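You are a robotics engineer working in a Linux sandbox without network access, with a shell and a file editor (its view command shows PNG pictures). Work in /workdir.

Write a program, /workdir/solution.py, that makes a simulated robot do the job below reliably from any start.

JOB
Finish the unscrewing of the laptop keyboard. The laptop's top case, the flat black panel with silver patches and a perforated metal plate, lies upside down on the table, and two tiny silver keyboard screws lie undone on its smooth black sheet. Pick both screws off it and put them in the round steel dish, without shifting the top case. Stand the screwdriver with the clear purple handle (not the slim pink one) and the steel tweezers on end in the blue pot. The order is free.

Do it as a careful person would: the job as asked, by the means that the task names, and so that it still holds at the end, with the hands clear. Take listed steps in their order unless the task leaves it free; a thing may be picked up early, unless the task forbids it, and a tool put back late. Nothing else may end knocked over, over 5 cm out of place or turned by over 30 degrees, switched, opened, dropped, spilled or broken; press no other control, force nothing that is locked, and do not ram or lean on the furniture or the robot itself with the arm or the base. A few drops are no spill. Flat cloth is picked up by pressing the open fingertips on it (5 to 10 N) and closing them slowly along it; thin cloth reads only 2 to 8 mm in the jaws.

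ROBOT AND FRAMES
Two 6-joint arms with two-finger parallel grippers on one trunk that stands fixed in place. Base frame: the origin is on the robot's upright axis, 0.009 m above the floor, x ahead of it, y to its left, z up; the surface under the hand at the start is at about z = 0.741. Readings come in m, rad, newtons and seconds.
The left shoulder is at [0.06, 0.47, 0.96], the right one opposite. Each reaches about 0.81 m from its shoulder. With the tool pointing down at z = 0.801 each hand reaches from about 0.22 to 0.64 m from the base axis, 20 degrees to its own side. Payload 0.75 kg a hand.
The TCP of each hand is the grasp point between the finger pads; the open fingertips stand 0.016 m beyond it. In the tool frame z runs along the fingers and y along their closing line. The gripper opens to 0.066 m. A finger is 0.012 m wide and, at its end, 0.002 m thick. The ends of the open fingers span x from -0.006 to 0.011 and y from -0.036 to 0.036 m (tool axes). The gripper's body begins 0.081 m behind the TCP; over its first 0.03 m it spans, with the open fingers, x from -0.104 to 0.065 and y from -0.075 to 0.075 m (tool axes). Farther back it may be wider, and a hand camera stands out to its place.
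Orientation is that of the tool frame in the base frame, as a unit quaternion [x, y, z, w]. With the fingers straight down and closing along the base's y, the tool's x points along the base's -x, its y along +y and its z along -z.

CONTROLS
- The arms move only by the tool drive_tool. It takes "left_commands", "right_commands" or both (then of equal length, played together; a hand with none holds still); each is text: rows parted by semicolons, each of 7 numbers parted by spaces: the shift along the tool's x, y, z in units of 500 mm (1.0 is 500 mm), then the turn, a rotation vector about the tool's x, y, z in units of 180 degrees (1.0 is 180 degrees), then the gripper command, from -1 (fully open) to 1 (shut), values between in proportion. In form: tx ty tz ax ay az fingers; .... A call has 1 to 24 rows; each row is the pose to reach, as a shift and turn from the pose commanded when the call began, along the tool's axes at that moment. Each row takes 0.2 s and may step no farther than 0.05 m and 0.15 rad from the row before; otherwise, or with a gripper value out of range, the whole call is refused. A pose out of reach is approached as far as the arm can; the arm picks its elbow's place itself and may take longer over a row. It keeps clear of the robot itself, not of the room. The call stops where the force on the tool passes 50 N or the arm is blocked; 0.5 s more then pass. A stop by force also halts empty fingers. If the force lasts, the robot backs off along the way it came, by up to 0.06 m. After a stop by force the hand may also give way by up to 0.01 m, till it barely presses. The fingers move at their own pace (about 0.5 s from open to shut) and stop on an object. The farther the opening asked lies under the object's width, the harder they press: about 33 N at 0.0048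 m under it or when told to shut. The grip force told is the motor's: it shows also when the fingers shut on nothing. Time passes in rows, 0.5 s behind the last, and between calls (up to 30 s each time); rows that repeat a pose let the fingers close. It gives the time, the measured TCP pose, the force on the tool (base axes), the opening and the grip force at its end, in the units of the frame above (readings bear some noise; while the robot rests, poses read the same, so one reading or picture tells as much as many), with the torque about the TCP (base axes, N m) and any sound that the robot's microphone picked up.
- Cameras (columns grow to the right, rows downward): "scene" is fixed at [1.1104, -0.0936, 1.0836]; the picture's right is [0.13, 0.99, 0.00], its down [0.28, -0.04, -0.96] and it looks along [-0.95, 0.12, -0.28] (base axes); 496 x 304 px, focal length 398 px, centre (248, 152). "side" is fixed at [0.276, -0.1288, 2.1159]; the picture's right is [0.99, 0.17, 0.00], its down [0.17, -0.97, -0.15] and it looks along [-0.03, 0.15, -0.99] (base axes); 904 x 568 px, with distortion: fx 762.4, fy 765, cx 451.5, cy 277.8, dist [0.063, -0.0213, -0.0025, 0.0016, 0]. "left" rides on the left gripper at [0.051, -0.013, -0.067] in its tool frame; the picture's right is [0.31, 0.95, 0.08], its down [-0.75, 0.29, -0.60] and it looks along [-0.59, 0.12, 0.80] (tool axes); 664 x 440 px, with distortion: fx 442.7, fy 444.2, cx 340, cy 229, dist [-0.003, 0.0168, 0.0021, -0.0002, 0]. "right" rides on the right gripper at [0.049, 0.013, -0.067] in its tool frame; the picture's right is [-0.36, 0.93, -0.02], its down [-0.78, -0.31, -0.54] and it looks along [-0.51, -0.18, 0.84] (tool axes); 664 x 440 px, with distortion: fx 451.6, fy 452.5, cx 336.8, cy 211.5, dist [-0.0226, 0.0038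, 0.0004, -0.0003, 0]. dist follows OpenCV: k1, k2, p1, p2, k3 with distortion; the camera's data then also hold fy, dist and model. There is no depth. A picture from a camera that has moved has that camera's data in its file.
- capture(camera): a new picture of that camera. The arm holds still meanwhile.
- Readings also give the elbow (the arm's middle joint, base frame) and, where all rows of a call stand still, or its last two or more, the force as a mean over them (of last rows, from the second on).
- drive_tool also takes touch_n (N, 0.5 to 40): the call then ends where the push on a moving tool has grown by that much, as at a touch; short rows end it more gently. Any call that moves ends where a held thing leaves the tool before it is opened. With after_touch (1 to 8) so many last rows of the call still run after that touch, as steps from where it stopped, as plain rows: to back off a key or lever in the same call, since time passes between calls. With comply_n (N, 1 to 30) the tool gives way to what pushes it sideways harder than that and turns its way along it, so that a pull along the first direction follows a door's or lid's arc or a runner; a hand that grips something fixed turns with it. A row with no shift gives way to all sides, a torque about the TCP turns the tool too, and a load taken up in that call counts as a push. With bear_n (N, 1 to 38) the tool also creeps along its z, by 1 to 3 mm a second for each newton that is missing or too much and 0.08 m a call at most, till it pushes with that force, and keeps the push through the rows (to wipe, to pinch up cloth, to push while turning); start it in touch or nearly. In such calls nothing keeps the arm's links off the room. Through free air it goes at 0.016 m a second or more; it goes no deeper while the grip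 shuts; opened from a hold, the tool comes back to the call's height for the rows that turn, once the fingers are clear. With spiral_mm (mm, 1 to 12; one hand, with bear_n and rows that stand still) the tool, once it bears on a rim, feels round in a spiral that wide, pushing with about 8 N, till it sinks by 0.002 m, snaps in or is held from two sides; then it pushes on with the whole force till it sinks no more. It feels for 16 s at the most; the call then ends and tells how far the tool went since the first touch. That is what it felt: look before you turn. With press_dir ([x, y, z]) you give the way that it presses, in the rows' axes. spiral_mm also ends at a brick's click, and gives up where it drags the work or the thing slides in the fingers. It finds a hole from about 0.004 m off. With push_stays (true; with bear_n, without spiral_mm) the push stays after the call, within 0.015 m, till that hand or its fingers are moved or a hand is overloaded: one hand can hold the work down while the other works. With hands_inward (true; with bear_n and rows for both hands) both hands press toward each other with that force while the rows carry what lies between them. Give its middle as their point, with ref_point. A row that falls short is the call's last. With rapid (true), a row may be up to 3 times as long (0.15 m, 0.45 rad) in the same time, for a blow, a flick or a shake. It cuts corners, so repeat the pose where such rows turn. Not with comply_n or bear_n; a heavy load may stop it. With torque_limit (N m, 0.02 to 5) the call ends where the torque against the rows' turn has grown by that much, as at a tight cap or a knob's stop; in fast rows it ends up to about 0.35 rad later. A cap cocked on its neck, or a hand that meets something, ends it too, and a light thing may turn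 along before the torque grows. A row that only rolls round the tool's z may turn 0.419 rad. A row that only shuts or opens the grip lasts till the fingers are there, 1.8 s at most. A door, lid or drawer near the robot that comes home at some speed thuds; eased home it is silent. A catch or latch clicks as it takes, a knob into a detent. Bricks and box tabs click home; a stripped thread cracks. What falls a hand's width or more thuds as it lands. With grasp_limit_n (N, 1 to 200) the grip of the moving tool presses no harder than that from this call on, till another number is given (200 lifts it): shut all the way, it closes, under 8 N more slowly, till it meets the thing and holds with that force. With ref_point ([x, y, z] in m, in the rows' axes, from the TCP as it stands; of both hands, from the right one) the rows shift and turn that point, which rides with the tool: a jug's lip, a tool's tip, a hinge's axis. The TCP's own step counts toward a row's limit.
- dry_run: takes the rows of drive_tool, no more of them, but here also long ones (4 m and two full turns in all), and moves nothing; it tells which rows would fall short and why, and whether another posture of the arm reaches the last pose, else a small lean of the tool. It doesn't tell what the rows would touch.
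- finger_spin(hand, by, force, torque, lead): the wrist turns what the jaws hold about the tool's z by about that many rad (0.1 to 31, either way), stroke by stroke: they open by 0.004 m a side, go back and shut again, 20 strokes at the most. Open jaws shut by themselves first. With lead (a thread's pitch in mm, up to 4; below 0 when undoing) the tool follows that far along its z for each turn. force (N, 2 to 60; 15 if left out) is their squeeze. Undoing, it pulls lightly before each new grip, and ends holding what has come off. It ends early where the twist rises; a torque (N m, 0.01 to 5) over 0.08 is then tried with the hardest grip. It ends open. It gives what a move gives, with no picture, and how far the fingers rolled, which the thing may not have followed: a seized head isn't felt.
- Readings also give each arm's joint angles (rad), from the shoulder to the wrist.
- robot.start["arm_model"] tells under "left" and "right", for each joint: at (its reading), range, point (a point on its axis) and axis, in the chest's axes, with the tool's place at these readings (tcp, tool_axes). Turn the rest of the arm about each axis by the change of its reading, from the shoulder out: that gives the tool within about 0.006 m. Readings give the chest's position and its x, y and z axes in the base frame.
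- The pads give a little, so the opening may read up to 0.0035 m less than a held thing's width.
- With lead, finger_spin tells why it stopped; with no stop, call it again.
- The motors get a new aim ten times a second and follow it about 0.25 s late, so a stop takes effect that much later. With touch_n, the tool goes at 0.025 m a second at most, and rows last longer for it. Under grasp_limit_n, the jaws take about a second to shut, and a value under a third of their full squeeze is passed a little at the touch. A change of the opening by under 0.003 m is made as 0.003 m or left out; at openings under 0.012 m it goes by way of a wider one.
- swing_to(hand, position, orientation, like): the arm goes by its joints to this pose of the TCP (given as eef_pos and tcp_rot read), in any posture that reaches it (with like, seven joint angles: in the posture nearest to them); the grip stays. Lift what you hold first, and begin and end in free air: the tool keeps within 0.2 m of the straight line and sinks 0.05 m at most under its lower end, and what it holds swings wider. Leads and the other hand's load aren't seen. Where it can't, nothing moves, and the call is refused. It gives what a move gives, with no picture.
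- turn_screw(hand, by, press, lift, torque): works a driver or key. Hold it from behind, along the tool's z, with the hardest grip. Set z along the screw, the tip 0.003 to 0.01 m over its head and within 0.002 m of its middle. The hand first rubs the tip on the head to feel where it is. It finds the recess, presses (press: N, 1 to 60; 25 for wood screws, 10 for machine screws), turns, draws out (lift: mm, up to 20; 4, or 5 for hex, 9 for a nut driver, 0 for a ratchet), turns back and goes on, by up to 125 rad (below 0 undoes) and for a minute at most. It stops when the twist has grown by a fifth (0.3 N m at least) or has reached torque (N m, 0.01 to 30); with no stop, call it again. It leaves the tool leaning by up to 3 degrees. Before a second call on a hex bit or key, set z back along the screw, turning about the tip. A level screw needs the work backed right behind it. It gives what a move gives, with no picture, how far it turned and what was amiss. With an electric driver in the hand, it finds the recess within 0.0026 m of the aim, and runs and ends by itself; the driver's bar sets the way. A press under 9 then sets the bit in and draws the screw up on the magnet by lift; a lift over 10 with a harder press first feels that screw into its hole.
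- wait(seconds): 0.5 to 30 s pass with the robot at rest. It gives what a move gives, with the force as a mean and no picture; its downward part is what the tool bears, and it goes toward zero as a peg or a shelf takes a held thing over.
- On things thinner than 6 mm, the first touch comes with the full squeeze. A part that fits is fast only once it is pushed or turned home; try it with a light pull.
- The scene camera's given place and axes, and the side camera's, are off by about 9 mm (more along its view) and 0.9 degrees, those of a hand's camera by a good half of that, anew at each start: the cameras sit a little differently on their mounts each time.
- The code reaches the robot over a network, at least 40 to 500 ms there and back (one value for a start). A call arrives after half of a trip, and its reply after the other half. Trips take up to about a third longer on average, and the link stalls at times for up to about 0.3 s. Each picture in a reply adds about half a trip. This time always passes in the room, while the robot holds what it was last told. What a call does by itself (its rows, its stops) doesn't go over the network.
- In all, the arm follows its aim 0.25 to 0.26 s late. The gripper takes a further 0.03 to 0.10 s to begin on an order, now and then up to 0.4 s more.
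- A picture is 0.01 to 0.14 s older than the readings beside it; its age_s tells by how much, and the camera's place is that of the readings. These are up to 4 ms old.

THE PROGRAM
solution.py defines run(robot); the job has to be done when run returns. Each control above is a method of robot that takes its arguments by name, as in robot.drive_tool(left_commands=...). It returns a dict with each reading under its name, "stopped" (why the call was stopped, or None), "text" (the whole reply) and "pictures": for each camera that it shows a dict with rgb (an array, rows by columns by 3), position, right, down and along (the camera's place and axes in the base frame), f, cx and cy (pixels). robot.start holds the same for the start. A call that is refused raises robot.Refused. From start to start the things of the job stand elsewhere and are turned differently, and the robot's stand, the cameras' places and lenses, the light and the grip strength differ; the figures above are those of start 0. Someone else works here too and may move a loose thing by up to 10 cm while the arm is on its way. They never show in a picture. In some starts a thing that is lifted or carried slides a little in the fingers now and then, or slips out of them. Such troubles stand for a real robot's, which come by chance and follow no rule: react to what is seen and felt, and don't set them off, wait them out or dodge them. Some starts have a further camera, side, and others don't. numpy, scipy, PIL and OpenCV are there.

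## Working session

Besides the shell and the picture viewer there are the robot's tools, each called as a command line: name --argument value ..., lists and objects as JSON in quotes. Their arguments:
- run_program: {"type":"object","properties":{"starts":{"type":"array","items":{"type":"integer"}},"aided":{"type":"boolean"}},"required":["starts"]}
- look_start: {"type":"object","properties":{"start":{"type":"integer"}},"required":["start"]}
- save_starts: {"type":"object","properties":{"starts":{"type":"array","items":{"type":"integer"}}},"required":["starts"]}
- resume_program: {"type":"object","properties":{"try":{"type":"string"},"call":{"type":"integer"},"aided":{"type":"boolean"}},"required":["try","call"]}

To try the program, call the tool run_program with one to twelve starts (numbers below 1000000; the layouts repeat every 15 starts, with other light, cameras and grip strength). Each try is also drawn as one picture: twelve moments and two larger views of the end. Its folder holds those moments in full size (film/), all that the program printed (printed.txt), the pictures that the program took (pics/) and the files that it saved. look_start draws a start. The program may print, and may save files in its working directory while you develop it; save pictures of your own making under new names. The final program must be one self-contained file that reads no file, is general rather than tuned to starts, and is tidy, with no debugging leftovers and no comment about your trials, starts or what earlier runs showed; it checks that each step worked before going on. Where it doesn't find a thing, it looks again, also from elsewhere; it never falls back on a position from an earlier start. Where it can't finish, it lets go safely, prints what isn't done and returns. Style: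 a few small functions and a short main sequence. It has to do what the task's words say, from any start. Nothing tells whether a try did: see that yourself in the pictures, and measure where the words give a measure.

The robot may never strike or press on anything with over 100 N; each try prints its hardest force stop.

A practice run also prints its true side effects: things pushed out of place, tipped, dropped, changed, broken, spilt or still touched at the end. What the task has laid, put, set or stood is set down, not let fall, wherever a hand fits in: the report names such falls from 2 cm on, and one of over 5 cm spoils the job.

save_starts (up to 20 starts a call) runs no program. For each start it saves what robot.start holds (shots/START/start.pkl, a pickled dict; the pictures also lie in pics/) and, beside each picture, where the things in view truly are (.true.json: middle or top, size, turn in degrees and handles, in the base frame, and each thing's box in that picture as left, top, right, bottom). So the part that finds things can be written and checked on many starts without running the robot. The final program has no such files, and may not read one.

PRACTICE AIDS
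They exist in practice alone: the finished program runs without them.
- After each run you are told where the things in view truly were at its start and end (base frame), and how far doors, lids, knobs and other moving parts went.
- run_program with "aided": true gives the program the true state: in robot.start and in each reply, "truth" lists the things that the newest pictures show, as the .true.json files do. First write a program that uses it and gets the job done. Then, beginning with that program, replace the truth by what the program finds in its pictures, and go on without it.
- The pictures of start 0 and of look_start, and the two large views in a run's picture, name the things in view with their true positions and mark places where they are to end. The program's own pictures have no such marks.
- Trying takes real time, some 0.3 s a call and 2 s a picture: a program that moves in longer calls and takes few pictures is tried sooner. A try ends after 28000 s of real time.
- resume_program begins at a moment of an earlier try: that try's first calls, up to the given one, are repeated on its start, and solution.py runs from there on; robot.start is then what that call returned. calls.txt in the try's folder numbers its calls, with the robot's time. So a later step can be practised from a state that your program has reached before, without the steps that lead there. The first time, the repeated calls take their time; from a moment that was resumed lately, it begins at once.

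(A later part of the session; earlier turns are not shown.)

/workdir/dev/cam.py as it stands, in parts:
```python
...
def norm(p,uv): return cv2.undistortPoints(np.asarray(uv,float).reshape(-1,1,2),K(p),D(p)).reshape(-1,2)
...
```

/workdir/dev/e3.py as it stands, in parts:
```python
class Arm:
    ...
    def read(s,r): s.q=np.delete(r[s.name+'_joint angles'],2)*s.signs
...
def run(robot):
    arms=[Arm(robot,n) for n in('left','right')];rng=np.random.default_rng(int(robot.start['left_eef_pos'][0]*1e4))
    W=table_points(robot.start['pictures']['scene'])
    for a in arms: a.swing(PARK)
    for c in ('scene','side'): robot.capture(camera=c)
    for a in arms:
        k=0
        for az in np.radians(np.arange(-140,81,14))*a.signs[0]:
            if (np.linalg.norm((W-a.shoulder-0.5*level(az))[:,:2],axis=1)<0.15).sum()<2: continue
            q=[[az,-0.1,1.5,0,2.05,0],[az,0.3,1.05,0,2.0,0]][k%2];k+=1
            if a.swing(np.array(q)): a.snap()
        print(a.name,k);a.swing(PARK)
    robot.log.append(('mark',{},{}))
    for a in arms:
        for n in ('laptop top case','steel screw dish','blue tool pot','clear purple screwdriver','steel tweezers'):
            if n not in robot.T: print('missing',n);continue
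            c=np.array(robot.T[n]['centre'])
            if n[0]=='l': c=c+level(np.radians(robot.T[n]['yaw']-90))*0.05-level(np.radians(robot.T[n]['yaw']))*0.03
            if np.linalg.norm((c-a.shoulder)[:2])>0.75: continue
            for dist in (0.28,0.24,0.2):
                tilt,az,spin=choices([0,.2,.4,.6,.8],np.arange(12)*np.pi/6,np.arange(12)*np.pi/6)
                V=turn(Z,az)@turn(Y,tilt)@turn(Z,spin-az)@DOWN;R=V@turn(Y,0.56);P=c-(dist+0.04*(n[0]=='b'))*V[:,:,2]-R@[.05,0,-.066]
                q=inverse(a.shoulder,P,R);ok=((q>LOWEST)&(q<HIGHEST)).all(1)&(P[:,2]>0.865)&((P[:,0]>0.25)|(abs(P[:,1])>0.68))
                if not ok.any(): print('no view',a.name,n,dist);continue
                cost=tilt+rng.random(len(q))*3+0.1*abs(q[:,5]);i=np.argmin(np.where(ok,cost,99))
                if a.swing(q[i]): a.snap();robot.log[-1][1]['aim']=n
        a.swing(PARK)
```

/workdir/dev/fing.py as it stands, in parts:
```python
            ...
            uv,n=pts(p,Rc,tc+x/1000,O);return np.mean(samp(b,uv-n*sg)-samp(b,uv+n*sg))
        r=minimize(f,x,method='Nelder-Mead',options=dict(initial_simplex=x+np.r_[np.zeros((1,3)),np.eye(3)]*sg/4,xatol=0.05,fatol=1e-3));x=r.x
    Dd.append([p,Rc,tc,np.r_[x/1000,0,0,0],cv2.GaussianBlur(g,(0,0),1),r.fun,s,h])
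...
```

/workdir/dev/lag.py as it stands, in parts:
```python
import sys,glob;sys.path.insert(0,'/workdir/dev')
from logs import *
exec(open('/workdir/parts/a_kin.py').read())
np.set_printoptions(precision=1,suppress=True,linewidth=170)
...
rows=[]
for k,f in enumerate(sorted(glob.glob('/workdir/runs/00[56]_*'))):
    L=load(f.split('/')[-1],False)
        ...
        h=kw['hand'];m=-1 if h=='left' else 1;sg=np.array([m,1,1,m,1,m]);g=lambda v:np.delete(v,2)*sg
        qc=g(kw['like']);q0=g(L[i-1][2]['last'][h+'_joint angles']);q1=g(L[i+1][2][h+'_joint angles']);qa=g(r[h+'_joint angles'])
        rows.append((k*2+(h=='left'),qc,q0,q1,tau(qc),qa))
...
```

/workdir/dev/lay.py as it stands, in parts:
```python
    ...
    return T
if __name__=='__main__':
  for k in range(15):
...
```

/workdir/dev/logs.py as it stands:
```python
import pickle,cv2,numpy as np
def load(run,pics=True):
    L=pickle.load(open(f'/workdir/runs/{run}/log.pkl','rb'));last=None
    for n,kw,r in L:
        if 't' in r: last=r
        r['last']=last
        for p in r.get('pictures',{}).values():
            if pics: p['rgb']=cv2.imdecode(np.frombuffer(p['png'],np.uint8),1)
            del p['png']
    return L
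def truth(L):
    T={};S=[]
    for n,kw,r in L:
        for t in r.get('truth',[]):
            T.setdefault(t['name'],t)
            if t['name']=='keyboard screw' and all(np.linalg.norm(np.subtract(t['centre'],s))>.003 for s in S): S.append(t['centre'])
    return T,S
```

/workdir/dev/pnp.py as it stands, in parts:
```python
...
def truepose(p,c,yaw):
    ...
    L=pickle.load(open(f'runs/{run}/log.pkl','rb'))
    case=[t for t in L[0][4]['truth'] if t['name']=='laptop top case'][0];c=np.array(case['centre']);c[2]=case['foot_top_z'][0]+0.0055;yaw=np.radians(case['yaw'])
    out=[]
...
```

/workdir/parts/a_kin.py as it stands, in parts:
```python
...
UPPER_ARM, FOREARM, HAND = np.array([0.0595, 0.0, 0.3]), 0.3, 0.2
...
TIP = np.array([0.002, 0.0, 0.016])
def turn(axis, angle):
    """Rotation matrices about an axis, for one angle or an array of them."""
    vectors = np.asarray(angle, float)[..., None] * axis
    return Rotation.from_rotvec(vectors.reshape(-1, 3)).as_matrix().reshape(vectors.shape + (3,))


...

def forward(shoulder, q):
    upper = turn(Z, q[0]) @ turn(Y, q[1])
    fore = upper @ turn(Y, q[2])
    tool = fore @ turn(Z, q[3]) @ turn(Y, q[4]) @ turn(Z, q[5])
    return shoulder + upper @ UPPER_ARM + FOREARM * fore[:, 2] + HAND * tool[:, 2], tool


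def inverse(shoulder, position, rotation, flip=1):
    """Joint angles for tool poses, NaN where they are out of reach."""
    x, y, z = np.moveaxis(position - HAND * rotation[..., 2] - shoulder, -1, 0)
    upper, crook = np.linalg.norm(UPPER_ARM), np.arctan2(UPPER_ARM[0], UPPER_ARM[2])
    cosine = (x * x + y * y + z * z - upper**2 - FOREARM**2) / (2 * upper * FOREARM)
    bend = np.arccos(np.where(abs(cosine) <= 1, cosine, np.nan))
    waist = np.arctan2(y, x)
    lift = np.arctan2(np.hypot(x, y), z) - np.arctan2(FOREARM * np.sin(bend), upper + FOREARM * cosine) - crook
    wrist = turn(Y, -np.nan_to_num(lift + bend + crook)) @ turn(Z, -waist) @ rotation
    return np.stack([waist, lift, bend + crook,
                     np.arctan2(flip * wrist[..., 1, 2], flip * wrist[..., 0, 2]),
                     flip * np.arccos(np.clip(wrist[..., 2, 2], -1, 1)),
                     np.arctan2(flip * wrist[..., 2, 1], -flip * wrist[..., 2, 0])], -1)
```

```bash
cd /workdir
python3 - <<'E'
s=open('parts/a_kin.py').read()
a=s.index('def forward');b=s.index('def inverse')
s=s[:a]+'''def forward(shoulder, q):
    """Tool position and rotation for joint angles."""
    q = np.moveaxis(q, -1, 0)
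    upper = turn(Z, q[0]) @ turn(Y, q[1])
    fore = upper @ turn(Y, q[2])
    tool = fore @ turn(Z, q[3]) @ turn(Y, q[4]) @ turn(Z, q[5])
    return shoulder + upper @ UPPER_ARM + FOREARM * fore[..., 2] + HAND * tool[..., 2], tool


'''+s[b:]
open('parts/a_kin.py','w').write(s)
E
cat > dev/cal0.py <<'E'
import sys,glob,os,time;sys.path.insert(0,'/workdir/dev')
from logs import *
exec(open('/workdir/parts/a_kin.py').read())
np.set_printoptions(precision=1,suppress=True,linewidth=190)
FINGER = np.array([[.0131,.0149,-.014],[.0069,.0022,.016],[.0069,0,.016],[-.0028,0,.016],[-.0133,.0028,-.014]])
class View:
    def __init__(s,p,hand=None,q=None,width=None):
        s.rgb=p['rgb'];s.p=p;s.hand=hand;s.q=q;s.width=width
        s.focal=np.array([p['f'],p.get('fy',p['f'])]);s.centre=np.array([p['cx'],p['cy']]);s.dist=np.array(p.get('dist',np.zeros(5)),float)
        s.position=np.array(p['position']);s.axes=np.c_[p['right'],p['down'],p['along']]
        if hand:
            s.sh=np.array([.06,.47 if hand=='left' else -.47,.96]);t,R=forward(s.sh,q);s.mount=R.T@(s.position-t),R.T@s.axes
    def pixels(s,local):
        xy=np.clip(local[...,:2]/np.maximum(local[...,2:],1e-6),-1.6,1.6);x,y=xy[...,0],xy[...,1];r=x*x+y*y;k1,k2,p1,p2,_=s.dist;g=1+k1*r+k2*r*r+2*p1*y+2*p2*x
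        return np.stack([x*g+p2*r,y*g+p1*r],-1)*s.focal+s.centre
    def project(s,P): return s.pixels((P-s.position)@s.axes)
def fingers(width): return [((FINGER+Y*width/2)*[1,s,1])[::s] for s in(1,-1)]
def fit_mount(views):
    v=views[0];g=np.log(np.percentile([w.rgb.max(2) for w in views],80,axis=0).clip(0,110)+10.)
    O=np.array([[a+(b-a)*f,a+(b-a)*(f+.01)] for P in fingers(0.066) for a,b in zip(P,P[1:]) if np.linalg.norm(a-b)>.005 for f in np.linspace(.08,.92,10)])
    def edge(shift,img,gap):
        uv=v.pixels((O-v.mount[0]-shift/1000)@v.mount[1]);t=uv[:,1]-uv[:,0];n=t[:,::-1]*[-gap,gap]/np.linalg.norm(t,axis=1)[:,None]
        a,b=(map_coordinates(img,(uv[:,0]+k*n).T[::-1],order=1,mode='nearest') for k in(-1,1));return np.mean(a-b)
    x=np.zeros(3)
    for gap in(24,12,6,3,1.5):
        img=cv2.GaussianBlur(np.exp(g) if gap<4 else g,(0,0),gap)
        r=minimize(edge,x,(img,gap),'Nelder-Mead',options=dict(initial_simplex=x+np.eye(4,3,-1)*gap/4,xatol=.03,fatol=1));x=r.x
    return x/1000,r.fun
def wood(rgb):
    r,g,b=np.moveaxis(rgb.astype(np.float32)+6,-1,0);return (r>1.4*g)&(g>1.2*b)
sift=cv2.SIFT_create(1000,contrastThreshold=0.012)
def features(v,shift):
    m=np.zeros(v.rgb.shape[:2],np.uint8);m[3:-3,3:-3]=1
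    for P in fingers(v.width):
        u=v.pixels((P-v.mount[0]-shift)@v.mount[1]);u[0]+=20*(u[0]-u[1]);u[4]+=20*(u[4]-u[3]);cv2.fillPoly(m,[np.int32(u)],0)
    c=v.position+v.axes[:,2]*(0.755-v.position[2])/v.axes[2,2];d=np.linalg.norm(c-v.position);res=d/450
    a,b=np.meshgrid(*[np.arange(-360,360)*res]*2);G=c+a[...,None]*X-b[...,None]*Y
    uv=v.project(G).astype(np.float32);im=cv2.remap(v.rgb,uv,None,cv2.INTER_CUBIC);ok=cv2.erode(cv2.remap(m,uv,None,cv2.INTER_NEAREST),np.ones((13,13)))
    g=np.log(im.mean(2,dtype=np.float32)+15);g=np.uint8(np.clip(128+110*(g-cv2.GaussianBlur(g,(0,0),12)),0,255))
    k,v.desc=sift.detectAndCompute(g,ok);xy=np.array([p.pt for p in k]).reshape(-1,2)-360
    v.spots=c+xy[:,:1]*res*X-xy[:,1:]*res*Y;v.rays=(v.spots-v.position)@v.axes;w=cv2.blur(wood(im).astype(np.float32),(15,15));ij=np.int32(xy+360);v.onwood=w[ij[:,1],ij[:,0]]>.8
def match(a,b):
    if len(a.spots)<8 or len(b.spots)<8: return []
    m=np.array([(x.queryIdx,x.trainIdx) for x,y in cv2.BFMatcher().knnMatch(a.desc,b.desc,k=2) if x.distance<.8*y.distance],int).reshape(-1,2)
    m=m[np.linalg.norm(a.spots[m[:,0]]-b.spots[m[:,1]],axis=1)<.09];m=m[np.unique(a.spots[m[:,0],0],return_index=True)[1]];m=m[np.unique(b.spots[m[:,1],0],return_index=True)[1]]
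    if len(m)<8: return []
    H,inl=cv2.findHomography(a.spots[m[:,0],:2],b.spots[m[:,1],:2],cv2.RANSAC,.003)
    m=m[inl[:,0]>0] if H is not None else []
    return m if len(m)>=8 else []
def views_of(L):
    V=[]
    for n,kw,r in L:
        if n=='capture' and kw['camera'] in('left','right'):
            h=kw['camera'];m=-1 if h=='left' else 1;v=View(r['pictures'][h],h,np.delete(r['last'][h+'_joint angles'],2)*[m,1,1,m,1,m],r['last'][h+'_width']);v.aim=kw.get('aim');V.append(v)
    return V
if __name__=='__main__':
  import pnp
  for f in sorted(glob.glob('/workdir/runs/00[56]_*'))[int(sys.argv[1])::2]:
    run=f.split('/')[-1];L=load(run);V=views_of(L);T,S=truth(L);t0=time.time();sh={}
    for h in('left','right'):
        W=[v for v in V if v.hand==h and not v.aim]
        if W: sh[h],sc=fit_mount(W);print(run,h,len(W),sh[h]*1000,round(sc,1),fit_mount([v for v in V if v.hand==h][-6:])[0]*1000,end=' | ')
    for v in V: features(v,sh[v.hand])
    M=[(i,j,m) for i in range(len(V)) for j in range(i) if len(m:=match(V[i],V[j]))]
    print(len(V),len(M),round(time.time()-t0))
    case=T['laptop top case'];c=np.array(case['centre']);c[2]=case['foot_top_z'][0]+0.0055
    for v in V:
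        v.true=pnp.truepose(v.p,c,np.radians(case['yaw'])) if v.aim=='laptop top case' else None;v.rgb=None;v.p=None;v.desc=None
    pickle.dump(([v.__dict__ for v in V],M,sh,T),open(f'/workdir/dev/{run}_m.pkl','wb'))
E
export OMP_NUM_THREADS=1; python3 dev/cal0.py 0 > /tmp/a & python3 dev/cal0.py 1 > /tmp/b; wait; cat /tmp/a /tmp/b
```

```text
005_start28 left 7 [ 5.2429 -0.632  -3.1495] -46.9 [ 5.3173 -0.1795 -3.5547] | 005_start28 right 6 [ 2.2881  4.0412 -0.0533] -39.1 [ 3.1108  4.9355 -0.5613] | 34 137 11
006_start40 left 9 [-0.4102 -3.4513 -5.7595] -46.8 [-0.1387 -3.0428 -5.7353] | 24 49 6
006_start42 left 6 [-2.053   0.9487  9.1672] -43.6 [-1.7544  1.2056  9.2371] | 006_start42 right 10 [-11.5168  -0.7656   8.088 ] -39.3 [-11.307   -1.1548   8.1143] | 39 145 14
006_start45 left 5 [-5.1748 -2.9743  9.3334] -29.6 [-4.8537 -2.7721  8.8507] | 006_start45 right 11 [-4.6297 -1.9121  2.5851] -39.2 [-4.6906 -1.844   2.2483] | 38 113 12
006_start47 left 6 [ 5.754   0.8024 -0.1715] -44.1 [ 5.5627  0.8868 -0.2852] | 006_start47 right 11 [-2.3334  0.1221 -1.7867] -39.8 [-2.0719 -0.0513 -1.7279] | 42 141 14
006_start49 left 6 [ 1.3315 -1.4478 -7.7952] -40.9 [ 1.4168 -1.2746 -7.9906] | 006_start49 right 10 [  4.5569   1.0865 -11.5191] -43.3 [  4.7524   1.7524 -12.1765] | 37 165 12
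006_start52 left 5 [-1.6941 -1.1076  8.2383] -38.0 [-1.9932 -0.9378  8.3794] | 006_start52 right 10 [-2.5346  4.0793  4.7254] -40.6 [-2.1868  4.583   4.4066] | 34 107 11
005_start6 right 10 [-1.935  -0.5955 -5.7807] -45.0 [-1.9412 -0.8636 -5.5864] | 25 55 6
006_start41 right 10 [-3.3503 -0.9215  5.367 ] -31.9 [-3.5457 -0.566   6.2131] | 25 76 7
006_start44 left 4 [-3.0638  1.4883  5.1065] -43.0 [-2.742   1.8659  5.4037] | 006_start44 right 11 [-2.0935 -2.0451  3.5709] -44.0 [-2.0638 -1.9657  3.6057] | 45 183 16
006_start46 left 7 [-5.6033 -5.8866 13.8854] -42.5 [-5.9692 -5.9916 13.6841] | 006_start46 right 7 [  3.6314  -3.0183 -10.3337] -41.7 [ 3.3666 -3.178  -9.7074] | 38 102 12
006_start48 right 10 [-2.5355  1.993   0.0282] -37.8 [-2.7937  2.4166 -0.7115] | 25 63 7
006_start50 left 7 [-2.7142  2.9472 -0.3837] -37.5 [-3.1391  2.8366 -0.8062] | 006_start50 right 5 [-1.7185 -2.835   5.1902] -32.0 [-1.4893 -3.4667  5.2681] | 37 130 12
006_start53 left 7 [ 5.065  -4.4725 -3.725 ] -39.3 [ 5.1513 -4.147  -3.6723] | 006_start53 right 8 [-4.2267  3.7156  5.5703] -38.8 [-4.3335  3.1316  6.0521] | 37 117 12
```

```bash
cd /workdir; cat > dev/cal1.py <<'E'
import sys,glob,os,time,pickle;sys.path.insert(0,'/workdir/dev')
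from types import SimpleNamespace as NS
exec(open('/workdir/parts/a_kin.py').read())
np.set_printoptions(precision=1,suppress=True,linewidth=190)
def load(q):
    q=np.moveaxis(q,-1,0);e=q[1]+q[2];se,ce=np.sin(e),np.cos(e)
    out=se*np.cos(q[4])+ce*np.cos(q[3])*np.sin(q[4]);el=4.2*se+1.1*out
    return np.stack([0*e,6.6*np.sin(q[1]+.15)+el,el,-1.1*se*np.sin(q[3])*np.sin(q[4]),1.1*(ce*np.sin(q[4])+se*np.cos(q[3])*np.cos(q[4])),0*e],-1)
def solve(V,M,sh,sig,verbose=False):
    hand=np.array([v.hand=='right' for v in V],int);Q=np.array([v.q for v in V]);MP=np.array([v.mount[0]+sh[v.hand] for v in V]);MA=np.array([v.mount[1] for v in V]);TAU=load(Q)
    I,J,A,B,W=[np.array(a) for a in zip(*[(i,j,V[i].rays[a],V[j].rays[b],V[i].onwood[a]) for i,j,m in M for a,b in m[np.random.default_rng(0).permutation(len(m))[:20]]])]
    def poses(x):
        x=(x[1:].reshape(2,-1)*sig)[hand];t,R=forward(np.array([v.sh for v in V]),Q+x[:,:6]+x[:,12:18]*TAU+x[:,18:24]*np.tanh(TAU/.05));C=Rotation.from_rotvec(x[:,6:9]).as_matrix()
        return t+np.einsum('nij,nj->ni',R,TIP+np.einsum('nij,nj->ni',C,MP+x[:,9:12]-TIP)),R@C@MA
    def res(x):
        P,R=poses(x);z=.75+x[0]*.012+np.where(W,0,.0055)
        a=np.einsum('nij,nj->ni',R[I],A);b=np.einsum('nij,nj->ni',R[J],B);a/=a[:,2:];b/=b[:,2:]
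        ha,hb=P[I,2]-z,P[J,2]-z;e=(P[I]-a*ha[:,None]-P[J]+b*hb[:,None])[:,:2];g=(a-b)[:,:2];n=np.linalg.norm(g,axis=1)+1e-9;g=g/n[:,None];s=(ha+hb)*.001
        r=np.stack([(e[:,0]*g[:,1]-e[:,1]*g[:,0])/s,(e*g).sum(1)/np.hypot(s,n*np.where(W,.001,.002))]);r=r/(1+(r*r).sum(0))**.3
        return np.r_[r.ravel()*.5,x]
    s=least_squares(res,np.zeros(1+2*len(sig)),ftol=1e-4);return s,poses(s.x)
base=[.005,.012,.015,.03,.03,.03]+[.006]*3+[.0003]*3
for f in sorted(glob.glob('/workdir/dev/*_m.pkl'))[int(sys.argv[1])::2]:
    V,M,sh,T=pickle.load(open(f,'rb'));V=[NS(**v) for v in V];print(f[13:-6],'wood',np.mean(np.concatenate([V[i].onwood[m[:20,0]] for i,j,m in M])).round(2))
    for name,sig in [('off',base+[0]*12),('all',base+[0,.003,.005,.03,.03,0]+[0,0,0,.01,.01,0])]:
        sig=np.array(sig);s,(P,R)=solve(V,M,sh,sig);E=[]
        for v,p,r in zip(V,P,R):
            if v.true and np.linalg.norm(v.true[1]-p)<.04:
                Rt,t,n=v.true;Xt=t+Rt[:,2]*(0.755-t[2])/Rt[2,2];E.append(np.r_[(p+r@Rt.T@(Xt-t)-Xt)*1000,np.degrees(Rotation.from_matrix(r@Rt.T).as_rotvec())])
        print('  ',name,'cost',round(s.cost,1),'table err',round((.75+s.x[0]*.012-T['blue tool pot']['foot_top_z'][0])*1000,1),'pnp mean',np.mean(E,0),'sd',np.std(E,0))
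    for x in s.x[1:].reshape(2,-1)*sig*1000:
        if abs(x).max()>0: print('       ',x[:6].round(),x[[13,14,15,16]],x[[21,22]])
E
export OMP_NUM_THREADS=1; time (python3 dev/cal1.py 0 > /tmp/a & python3 dev/cal1.py 1 > /tmp/b; wait); cat /tmp/a /tmp/b
```

```text
005_start28 wood 0.04
   off cost 405.8 table err -3.4 pnp mean [-4.9 -0.2 -1.5 -0.1  0.2 -0.6] sd [0.4 0.6 0.5 0.2 0.2 0.1]
   all cost 352.7 table err -2.4 pnp mean [-4.7 -0.5 -0.8 -0.2  0.2 -0.5] sd [0.4 0.5 0.3 0.2 0.2 0.1]
        [-19.   9.  -7.  37.   1.  13.] [-0.3 -0.   2.9  2. ] [0.1 0.2]
        [ -3.  -6.  10. -10.  31.  15.] [ 0.9 -2.7 -6.8 -0.2] [4.8 7.3]
006_start40 wood 0.02
   off cost 104.6 table err -1.9 pnp mean [ 3.2  5.7 -0.5 -0.   0.1  0.7] sd [0.  0.  0.4 0.1 0.1 0. ]
   all cost 99.9 table err 0.6 pnp mean [ 3.3  5.6  2.2 -0.  -0.   0.7] sd [0.  0.1 0.4 0.1 0.1 0. ]
        [  0.  -1.  -8.  33. -13.  19.] [ 0.3  0.5 -6.2 -4.3] [0.4 0.9]
006_start42 wood 0.04
   off cost 382.1 table err -1.5 pnp mean [ 3.3  2.5 -0.5 -0.2 -0.2 -0.5] sd [0.4 0.2 0.4 0.3 0.2 0.1]
   all cost 374.0 table err -0.9 pnp mean [ 3.4  2.6 -0.2 -0.2 -0.2 -0.5] sd [0.3 0.2 0.3 0.2 0.2 0.1]
        [  3.   1.  -4.  -9. -16. -22.] [ 0.2 -0.4 -0.3 -2.2] [-0.4  0.8]
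        [-24.  -8.  14.  59. -16.  27.] [ 0.1 -1.5 -0.9  4. ] [-0.1 -0.1]
006_start45 wood 0.04
   off cost 238.5 table err -0.5 pnp mean [-1.1  0.3  0.5 -0.3 -0.1 -0.1] sd [0.1 0.1 0.3 0.1 0.2 0.1]
   all cost 232.4 table err 0.1 pnp mean [-1.1  0.7  1.  -0.3 -0.2 -0.1] sd [0.1 0.1 0.4 0.1 0.2 0. ]
        [  5.  -5.  -0. -19.   5. -36.] [ 0.4 -0.5  0.4  1.5] [1.1 0.9]
        [ -7.  -4.   1.  14.   8. -38.] [ 0.1  0.5 -3.6 -0. ] [ 0.2 -0.4]
006_start47 wood 0.05
   off cost 335.2 table err -4.2 pnp mean [ 3.3  3.6 -1.9 -0.1  0.4 -0.5] sd [0.2 0.2 0.5 0.1 0.2 0. ]
   all cost 319.3 table err -2.2 pnp mean [ 3.1  4.  -0.3 -0.2  0.3 -0.5] sd [0.2 0.2 0.5 0.1 0.2 0. ]
        [  5.  -9.  17.   1. -17. -68.] [ 0.9 -1.4 -1.9 -1.8] [-0.2  0.4]
        [  2.   2.  -0.  13. -24.  -4.] [ 0.2 -0.2 -5.2  1.5] [ 0.6 -1.8]
006_start49 wood 0.03
   off cost 299.8 table err -3.6 pnp mean [-4.2  0.6 -2.2 -0.2  0.5 -1.3] sd [0.5 0.5 0.6 0.3 0.3 0.1]
   all cost 281.6 table err -1.3 pnp mean [-5.   1.  -0.2 -0.1  0.4 -1.3] sd [0.5 0.5 0.6 0.2 0.4 0.1]
        [ -5.  -7.  22. -14. -26.   1.] [ 0.7 -2.   2.5 -1.7] [-1.3  1.4]
        [-24.   3.  -7.  50.  46. -25.] [ 0.1  1.1 -0.9  0.7] [-1.1 -2.2]
006_start52 wood 0.02
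   off cost 352.2 table err -3.9 pnp mean [-3.7  1.2 -3.3  0.   0.1 -0.8] sd [0.3 0.3 0.6 0.7 0.3 0.2]
   all cost 329.9 table err -1.5 pnp mean [-4.3  1.  -1.4 -0.  -0.1 -0.9] sd [0.2 0.1 0.7 0.5 0.3 0.1]
        [ 12.  -8.  18. -57.   4.  12.] [ 0.5 -3.8  8.6  2.6] [-0.5  4.5]
        [-27. -10.  10.  64.  21. -42.] [ 0.7  0.5 -1.5 -0. ] [-1.7 -2.1]
005_start6 wood 0.06
   off cost 119.9 table err -3.8 pnp mean [-4.2  0.6 -0.9  0.1  0.8 -0.2] sd [0.1 0.1 0.5 0.2 0.1 0. ]
   all cost 118.7 table err -2.8 pnp mean [-4.3  0.8 -0.1  0.1  0.8 -0.2] sd [0.1 0.1 0.5 0.2 0.1 0. ]
        [-0.  0. -0. -0. -0. -0.] [ 0. -0.  0. -0.] [-0. -0.]
        [ -0.   6.   6. -12.  -2. -13.] [ 0.4 -0.1 -0.7  0.2] [ 0.3 -0.6]
006_start41 wood 0.05
   off cost 139.0 table err 2.6 pnp mean [ 0.3  8.7  3.8  0.  -0.5  0.9] sd [0.  0.1 0.1 0.1 0.  0. ]
   all cost 138.0 table err 1.9 pnp mean [ 0.4  8.7  3.3  0.  -0.5  0.9] sd [0.  0.1 0.1 0.1 0.  0. ]
        [ 0. -0.  0.  0. -0.  0.] [-0.  0. -0.  0.] [ 0. -0.]
        [ 0. -7.  1. 53. 17. 13.] [-0.1  0.5  2.3  0.6] [-0.5  0.3]
006_start44 wood 0.06
   off cost 550.8 table err 0.5 pnp mean [ 2.   1.6  2.1 -0.3 -0.  -0.6] sd [0.2 0.4 0.4 0.3 0.1 0. ]
   all cost 535.0 table err 0.2 pnp mean [ 1.9  1.   1.9 -0.2 -0.  -0.7] sd [0.3 0.4 0.4 0.2 0.1 0. ]
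        [ -7.  10.  -8.  19.  -6. -17.] [-0.7 -0.3 -0.   2. ] [ 0.2 -0.4]
        [  1.  -5.   7. -10. -11. -32.] [ 0.3 -0.7 -2.4 -0.6] [ 0.2 -0.3]
006_start46 wood 0.11
   off cost 286.4 table err 1.1 pnp mean [ 4.8  3.1  1.1 -0.1 -0.2 -0.4] sd [0.3 0.2 0.7 0.3 0.2 0.1]
   all cost 282.0 table err 2.5 pnp mean [ 4.7  3.   2.3 -0.1 -0.2 -0.4] sd [0.2 0.2 0.6 0.3 0.2 0.1]
        [ 22.  -7.   5. -47.  14.  82.] [ 0.4 -2.8 -3.8 -0.7] [ 0.4 -0.3]
        [  1.  -7.  -1.  15. -18.  30.] [ 0.2 -0.8  0.1 -0.9] [0.1 0.1]
006_start48 wood 0.07
   off cost 103.5 table err -1.2 pnp mean [ 6.6  1.   0.3  0.1 -0.  -0. ] sd [0.1 0.1 0.6 0.1 0.1 0. ]
   all cost 101.2 table err -0.9 pnp mean [ 6.6  1.3  0.4  0.1 -0.1 -0. ] sd [0.2 0.1 0.5 0.1 0.1 0. ]
        [ 0. -0.  0.  0.  0. -0.] [ 0. -0. -0.  0.] [-0.  0.]
        [ -0.   0.   0.  36. -14. -37.] [0.2 0.3 0.2 1.8] [ 0.9 -0.5]
006_start50 wood 0.05
   off cost 305.1 table err 0.0 pnp mean [-0.3  3.4  1.  -0.4 -0.1 -0. ] sd [0.1 0.1 0.5 0.2 0.2 0.1]
   all cost 270.0 table err 1.1 pnp mean [-0.4  2.5  2.4 -0.4 -0.2 -0.1] sd [0.1 0.1 0.4 0.2 0.2 0. ]
        [ -2.  12. -12.  33.  50.  55.] [-0.1 -2.   2.1 -7.8] [-1.5  1.5]
        [  7. -12.  -1.   5. -11.  14.] [  0.6  -0.4 -11.9  -1. ] [ 1.2 -2.9]
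006_start53 wood 0.05
   off cost 312.8 table err -0.9 pnp mean [ 3.2  0.5  1.2 -0.1 -0.1 -0.7] sd [0.5 0.4 0.4 0.2 0.2 0.1]
   all cost 297.6 table err 0.4 pnp mean [ 3.2  0.1  2.6 -0.2  0.  -0.8] sd [0.5 0.4 0.5 0.1 0.2 0. ]
        [  4.   1.  -7. -13.  -8.  -9.] [-0.4  0.1  1.1 -3.1] [-2.2 -0.6]
        [  7.  -6.   2. -31. -12.   6.] [ 0.8 -1.  -4.6 -6. ] [0.6 1.7]
real	0m4.675s
user	0m8.331s
sys	0m0.234s
```

```bash
cd /workdir && ls -la . parts dev runs && cat parts/a_kin.py
```

```text
.:
total 48
drwxr-xr-x  9 agent agent 4096 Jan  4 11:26 .
drwxr-xr-x 22 root  root  4096 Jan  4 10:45 ..
drwxr-xr-x  2 agent agent 4096 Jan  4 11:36 dev
drwxr-xr-x  2 agent agent 4096 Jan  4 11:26 parts
drwxr-xr-x  2 agent agent 4096 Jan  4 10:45 pics
drwxr-xr-x 20 agent agent 4096 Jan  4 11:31 runs
drwxr-xr-x 42 agent agent 4096 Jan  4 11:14 shots
-rw-r--r--  1 agent agent 6295 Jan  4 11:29 solution.py
drwxr-xr-x  3 agent agent 4096 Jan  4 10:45 start0
drwxr-xr-x  2 agent agent 4096 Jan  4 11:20 v

dev:
total 17692
drwxr-xr-x 2 agent agent    4096 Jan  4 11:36 .
drwxr-xr-x 9 agent agent    4096 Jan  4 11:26 ..
-rw-r--r-- 1 agent agent   22113 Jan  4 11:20 004_start0_pnp.pkl
-rw-r--r-- 1 agent agent   20424 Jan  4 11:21 004_start1_pnp.pkl
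-rw-r--r-- 1 agent agent   22113 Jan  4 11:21 004_start2_pnp.pkl
-rw-r--r-- 1 agent agent 1224624 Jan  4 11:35 005_start28_m.pkl
-rw-r--r-- 1 agent agent  746149 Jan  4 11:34 005_start6_m.pkl
-rw-r--r-- 1 agent agent  697290 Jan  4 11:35 006_start40_m.pkl
-rw-r--r-- 1 agent agent  962894 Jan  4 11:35 006_start41_m.pkl
-rw-r--r-- 1 agent agent 1494092 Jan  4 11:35 006_start42_m.pkl
-rw-r--r-- 1 agent agent 1490886 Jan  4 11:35 006_start44_m.pkl
-rw-r--r-- 1 agent agent 1260191 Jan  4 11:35 006_start45_m.pkl
-rw-r--r-- 1 agent agent 1316128 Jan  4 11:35 006_start46_m.pkl
-rw-r--r-- 1 agent agent 1402694 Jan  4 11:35 006_start47_m.pkl
-rw-r--r-- 1 agent agent  816399 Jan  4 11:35 006_start48_m.pkl
-rw-r--r-- 1 agent agent 1301717 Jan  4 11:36 006_start49_m.pkl
-rw-r--r-- 1 agent agent 1284715 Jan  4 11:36 006_start50_m.pkl
-rw-r--r-- 1 agent agent 1177960 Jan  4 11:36 006_start52_m.pkl
-rw-r--r-- 1 agent agent 1174884 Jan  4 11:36 006_start53_m.pkl
-rw-r--r-- 1 agent agent     676 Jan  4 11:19 ba.py
-rw-r--r-- 1 agent agent    2532 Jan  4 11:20 ba0.pkl
-rw-r--r-- 1 agent agent    2344 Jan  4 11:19 ba2.py
-rw-r--r-- 1 agent agent    4903 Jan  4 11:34 cal0.py
-rw-r--r-- 1 agent agent    2743 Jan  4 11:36 cal1.py
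-rw-r--r-- 1 agent agent    1458 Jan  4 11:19 cam.py
-rw-r--r-- 1 agent agent 1578920 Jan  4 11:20 case_tpl.png
-rw-r--r-- 1 agent agent     897 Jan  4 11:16 e1.py
-rw-r--r-- 1 agent agent     903 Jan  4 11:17 e2.py
-rw-r--r-- 1 agent agent    2788 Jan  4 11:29 e3.py
-rw-r--r-- 1 agent agent    3186 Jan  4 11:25 fing.py
-rw-r--r-- 1 agent agent    1155 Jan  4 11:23 fit.py
-rw-r--r-- 1 agent agent    1636 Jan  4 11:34 lag.py
-rw-r--r-- 1 agent agent     962 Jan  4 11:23 lay.py
-rw-r--r-- 1 agent agent    2923 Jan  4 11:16 lib0.py
-rw-r--r-- 1 agent agent     635 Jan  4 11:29 logs.py
-rw-r--r-- 1 agent agent     867 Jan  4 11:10 mont.py
-rw-r--r-- 1 agent agent    2386 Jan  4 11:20 pnp.py
-rw-r--r-- 1 agent agent     657 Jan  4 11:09 sum.py
-rw-r--r-- 1 agent agent    1331 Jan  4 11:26 wrap.py

parts:
total 12
drwxr-xr-x 2 agent agent 4096 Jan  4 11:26 .
drwxr-xr-x 9 agent agent 4096 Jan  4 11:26 ..
-rw-r--r-- 1 agent agent 2265 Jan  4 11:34 a_kin.py

runs:
total 80
drwxr-xr-x 20 agent agent 4096 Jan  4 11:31 .
drwxr-xr-x  9 agent agent 4096 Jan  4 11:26 ..
drwxr-xr-x  4 agent agent 4096 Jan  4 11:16 003_start0
drwxr-xr-x  4 agent agent 4096 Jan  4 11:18 004_start0
drwxr-xr-x  4 agent agent 4096 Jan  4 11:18 004_start1
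drwxr-xr-x  4 agent agent 4096 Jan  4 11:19 004_start2
drwxr-xr-x  4 agent agent 4096 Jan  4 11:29 005_start28
drwxr-xr-x  4 agent agent 4096 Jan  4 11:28 005_start6
drwxr-xr-x  4 agent agent 4096 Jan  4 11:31 006_start40
drwxr-xr-x  4 agent agent 4096 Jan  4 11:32 006_start41
drwxr-xr-x  4 agent agent 4096 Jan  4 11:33 006_start42
drwxr-xr-x  4 agent agent 4096 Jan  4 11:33 006_start44
drwxr-xr-x  4 agent agent 4096 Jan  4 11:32 006_start45
drwxr-xr-x  4 agent agent 4096 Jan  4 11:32 006_start46
drwxr-xr-x  4 agent agent 4096 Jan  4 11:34 006_start47
drwxr-xr-x  4 agent agent 4096 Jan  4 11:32 006_start48
drwxr-xr-x  4 agent agent 4096 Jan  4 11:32 006_start49
drwxr-xr-x  4 agent agent 4096 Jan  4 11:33 006_start50
drwxr-xr-x  4 agent agent 4096 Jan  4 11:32 006_start52
drwxr-xr-x  4 agent agent 4096 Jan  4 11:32 006_start53
import cv2
import numpy as np
from scipy.ndimage import map_coordinates
from scipy.optimize import least_squares, minimize
from scipy.spatial.transform import Rotation

X, Y, Z = np.eye(3)
DOWN = np.diag([-1.0, 1.0, -1.0])

UPPER_ARM, FOREARM, HAND = np.array([0.0595, 0.0, 0.3]), 0.3, 0.2
LOWEST = np.array([-3.0, -1.5, 0.06, -3.0, -1.78, -3.0])
HIGHEST = np.array([3.0, 1.2, 3.0, 3.0, 2.15, 3.0])
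TIP = np.array([0.002, 0.0, 0.016])


def turn(axis, angle):
    """Rotation matrices about an axis, for one angle or an array of them."""
    vectors = np.asarray(angle, float)[..., None] * axis
    return Rotation.from_rotvec(vectors.reshape(-1, 3)).as_matrix().reshape(vectors.shape + (3,))


def level(angle):
    return np.stack([np.cos(angle), np.sin(angle), np.zeros_like(angle)], -1)


def choices(*values):
    """Every combination of the values, as one flat array for each."""
    return [grid.ravel() for grid in np.meshgrid(*values, indexing="ij")]


def forward(shoulder, q):
    """Tool position and rotation for joint angles."""
    q = np.moveaxis(q, -1, 0)
    upper = turn(Z, q[0]) @ turn(Y, q[1])
    fore = upper @ turn(Y, q[2])
    tool = fore @ turn(Z, q[3]) @ turn(Y, q[4]) @ turn(Z, q[5])
    return shoulder + upper @ UPPER_ARM + FOREARM * fore[..., 2] + HAND * tool[..., 2], tool


def inverse(shoulder, position, rotation, flip=1):
    """Joint angles for tool poses, NaN where they are out of reach."""
    x, y, z = np.moveaxis(position - HAND * rotation[..., 2] - shoulder, -1, 0)
    upper, crook = np.linalg.norm(UPPER_ARM), np.arctan2(UPPER_ARM[0], UPPER_ARM[2])
    cosine = (x * x + y * y + z * z - upper**2 - FOREARM**2) / (2 * upper * FOREARM)
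    bend = np.arccos(np.where(abs(cosine) <= 1, cosine, np.nan))
    waist = np.arctan2(y, x)
    lift = np.arctan2(np.hypot(x, y), z) - np.arctan2(FOREARM * np.sin(bend), upper + FOREARM * cosine) - crook
    wrist = turn(Y, -np.nan_to_num(lift + bend + crook)) @ turn(Z, -waist) @ rotation
    return np.stack([waist, lift, bend + crook,
                     np.arctan2(flip * wrist[..., 1, 2], flip * wrist[..., 0, 2]),
                     flip * np.arccos(np.clip(wrist[..., 2, 2], -1, 1)),
                     np.arctan2(flip * wrist[..., 2, 1], -flip * wrist[..., 2, 0])], -1)
```

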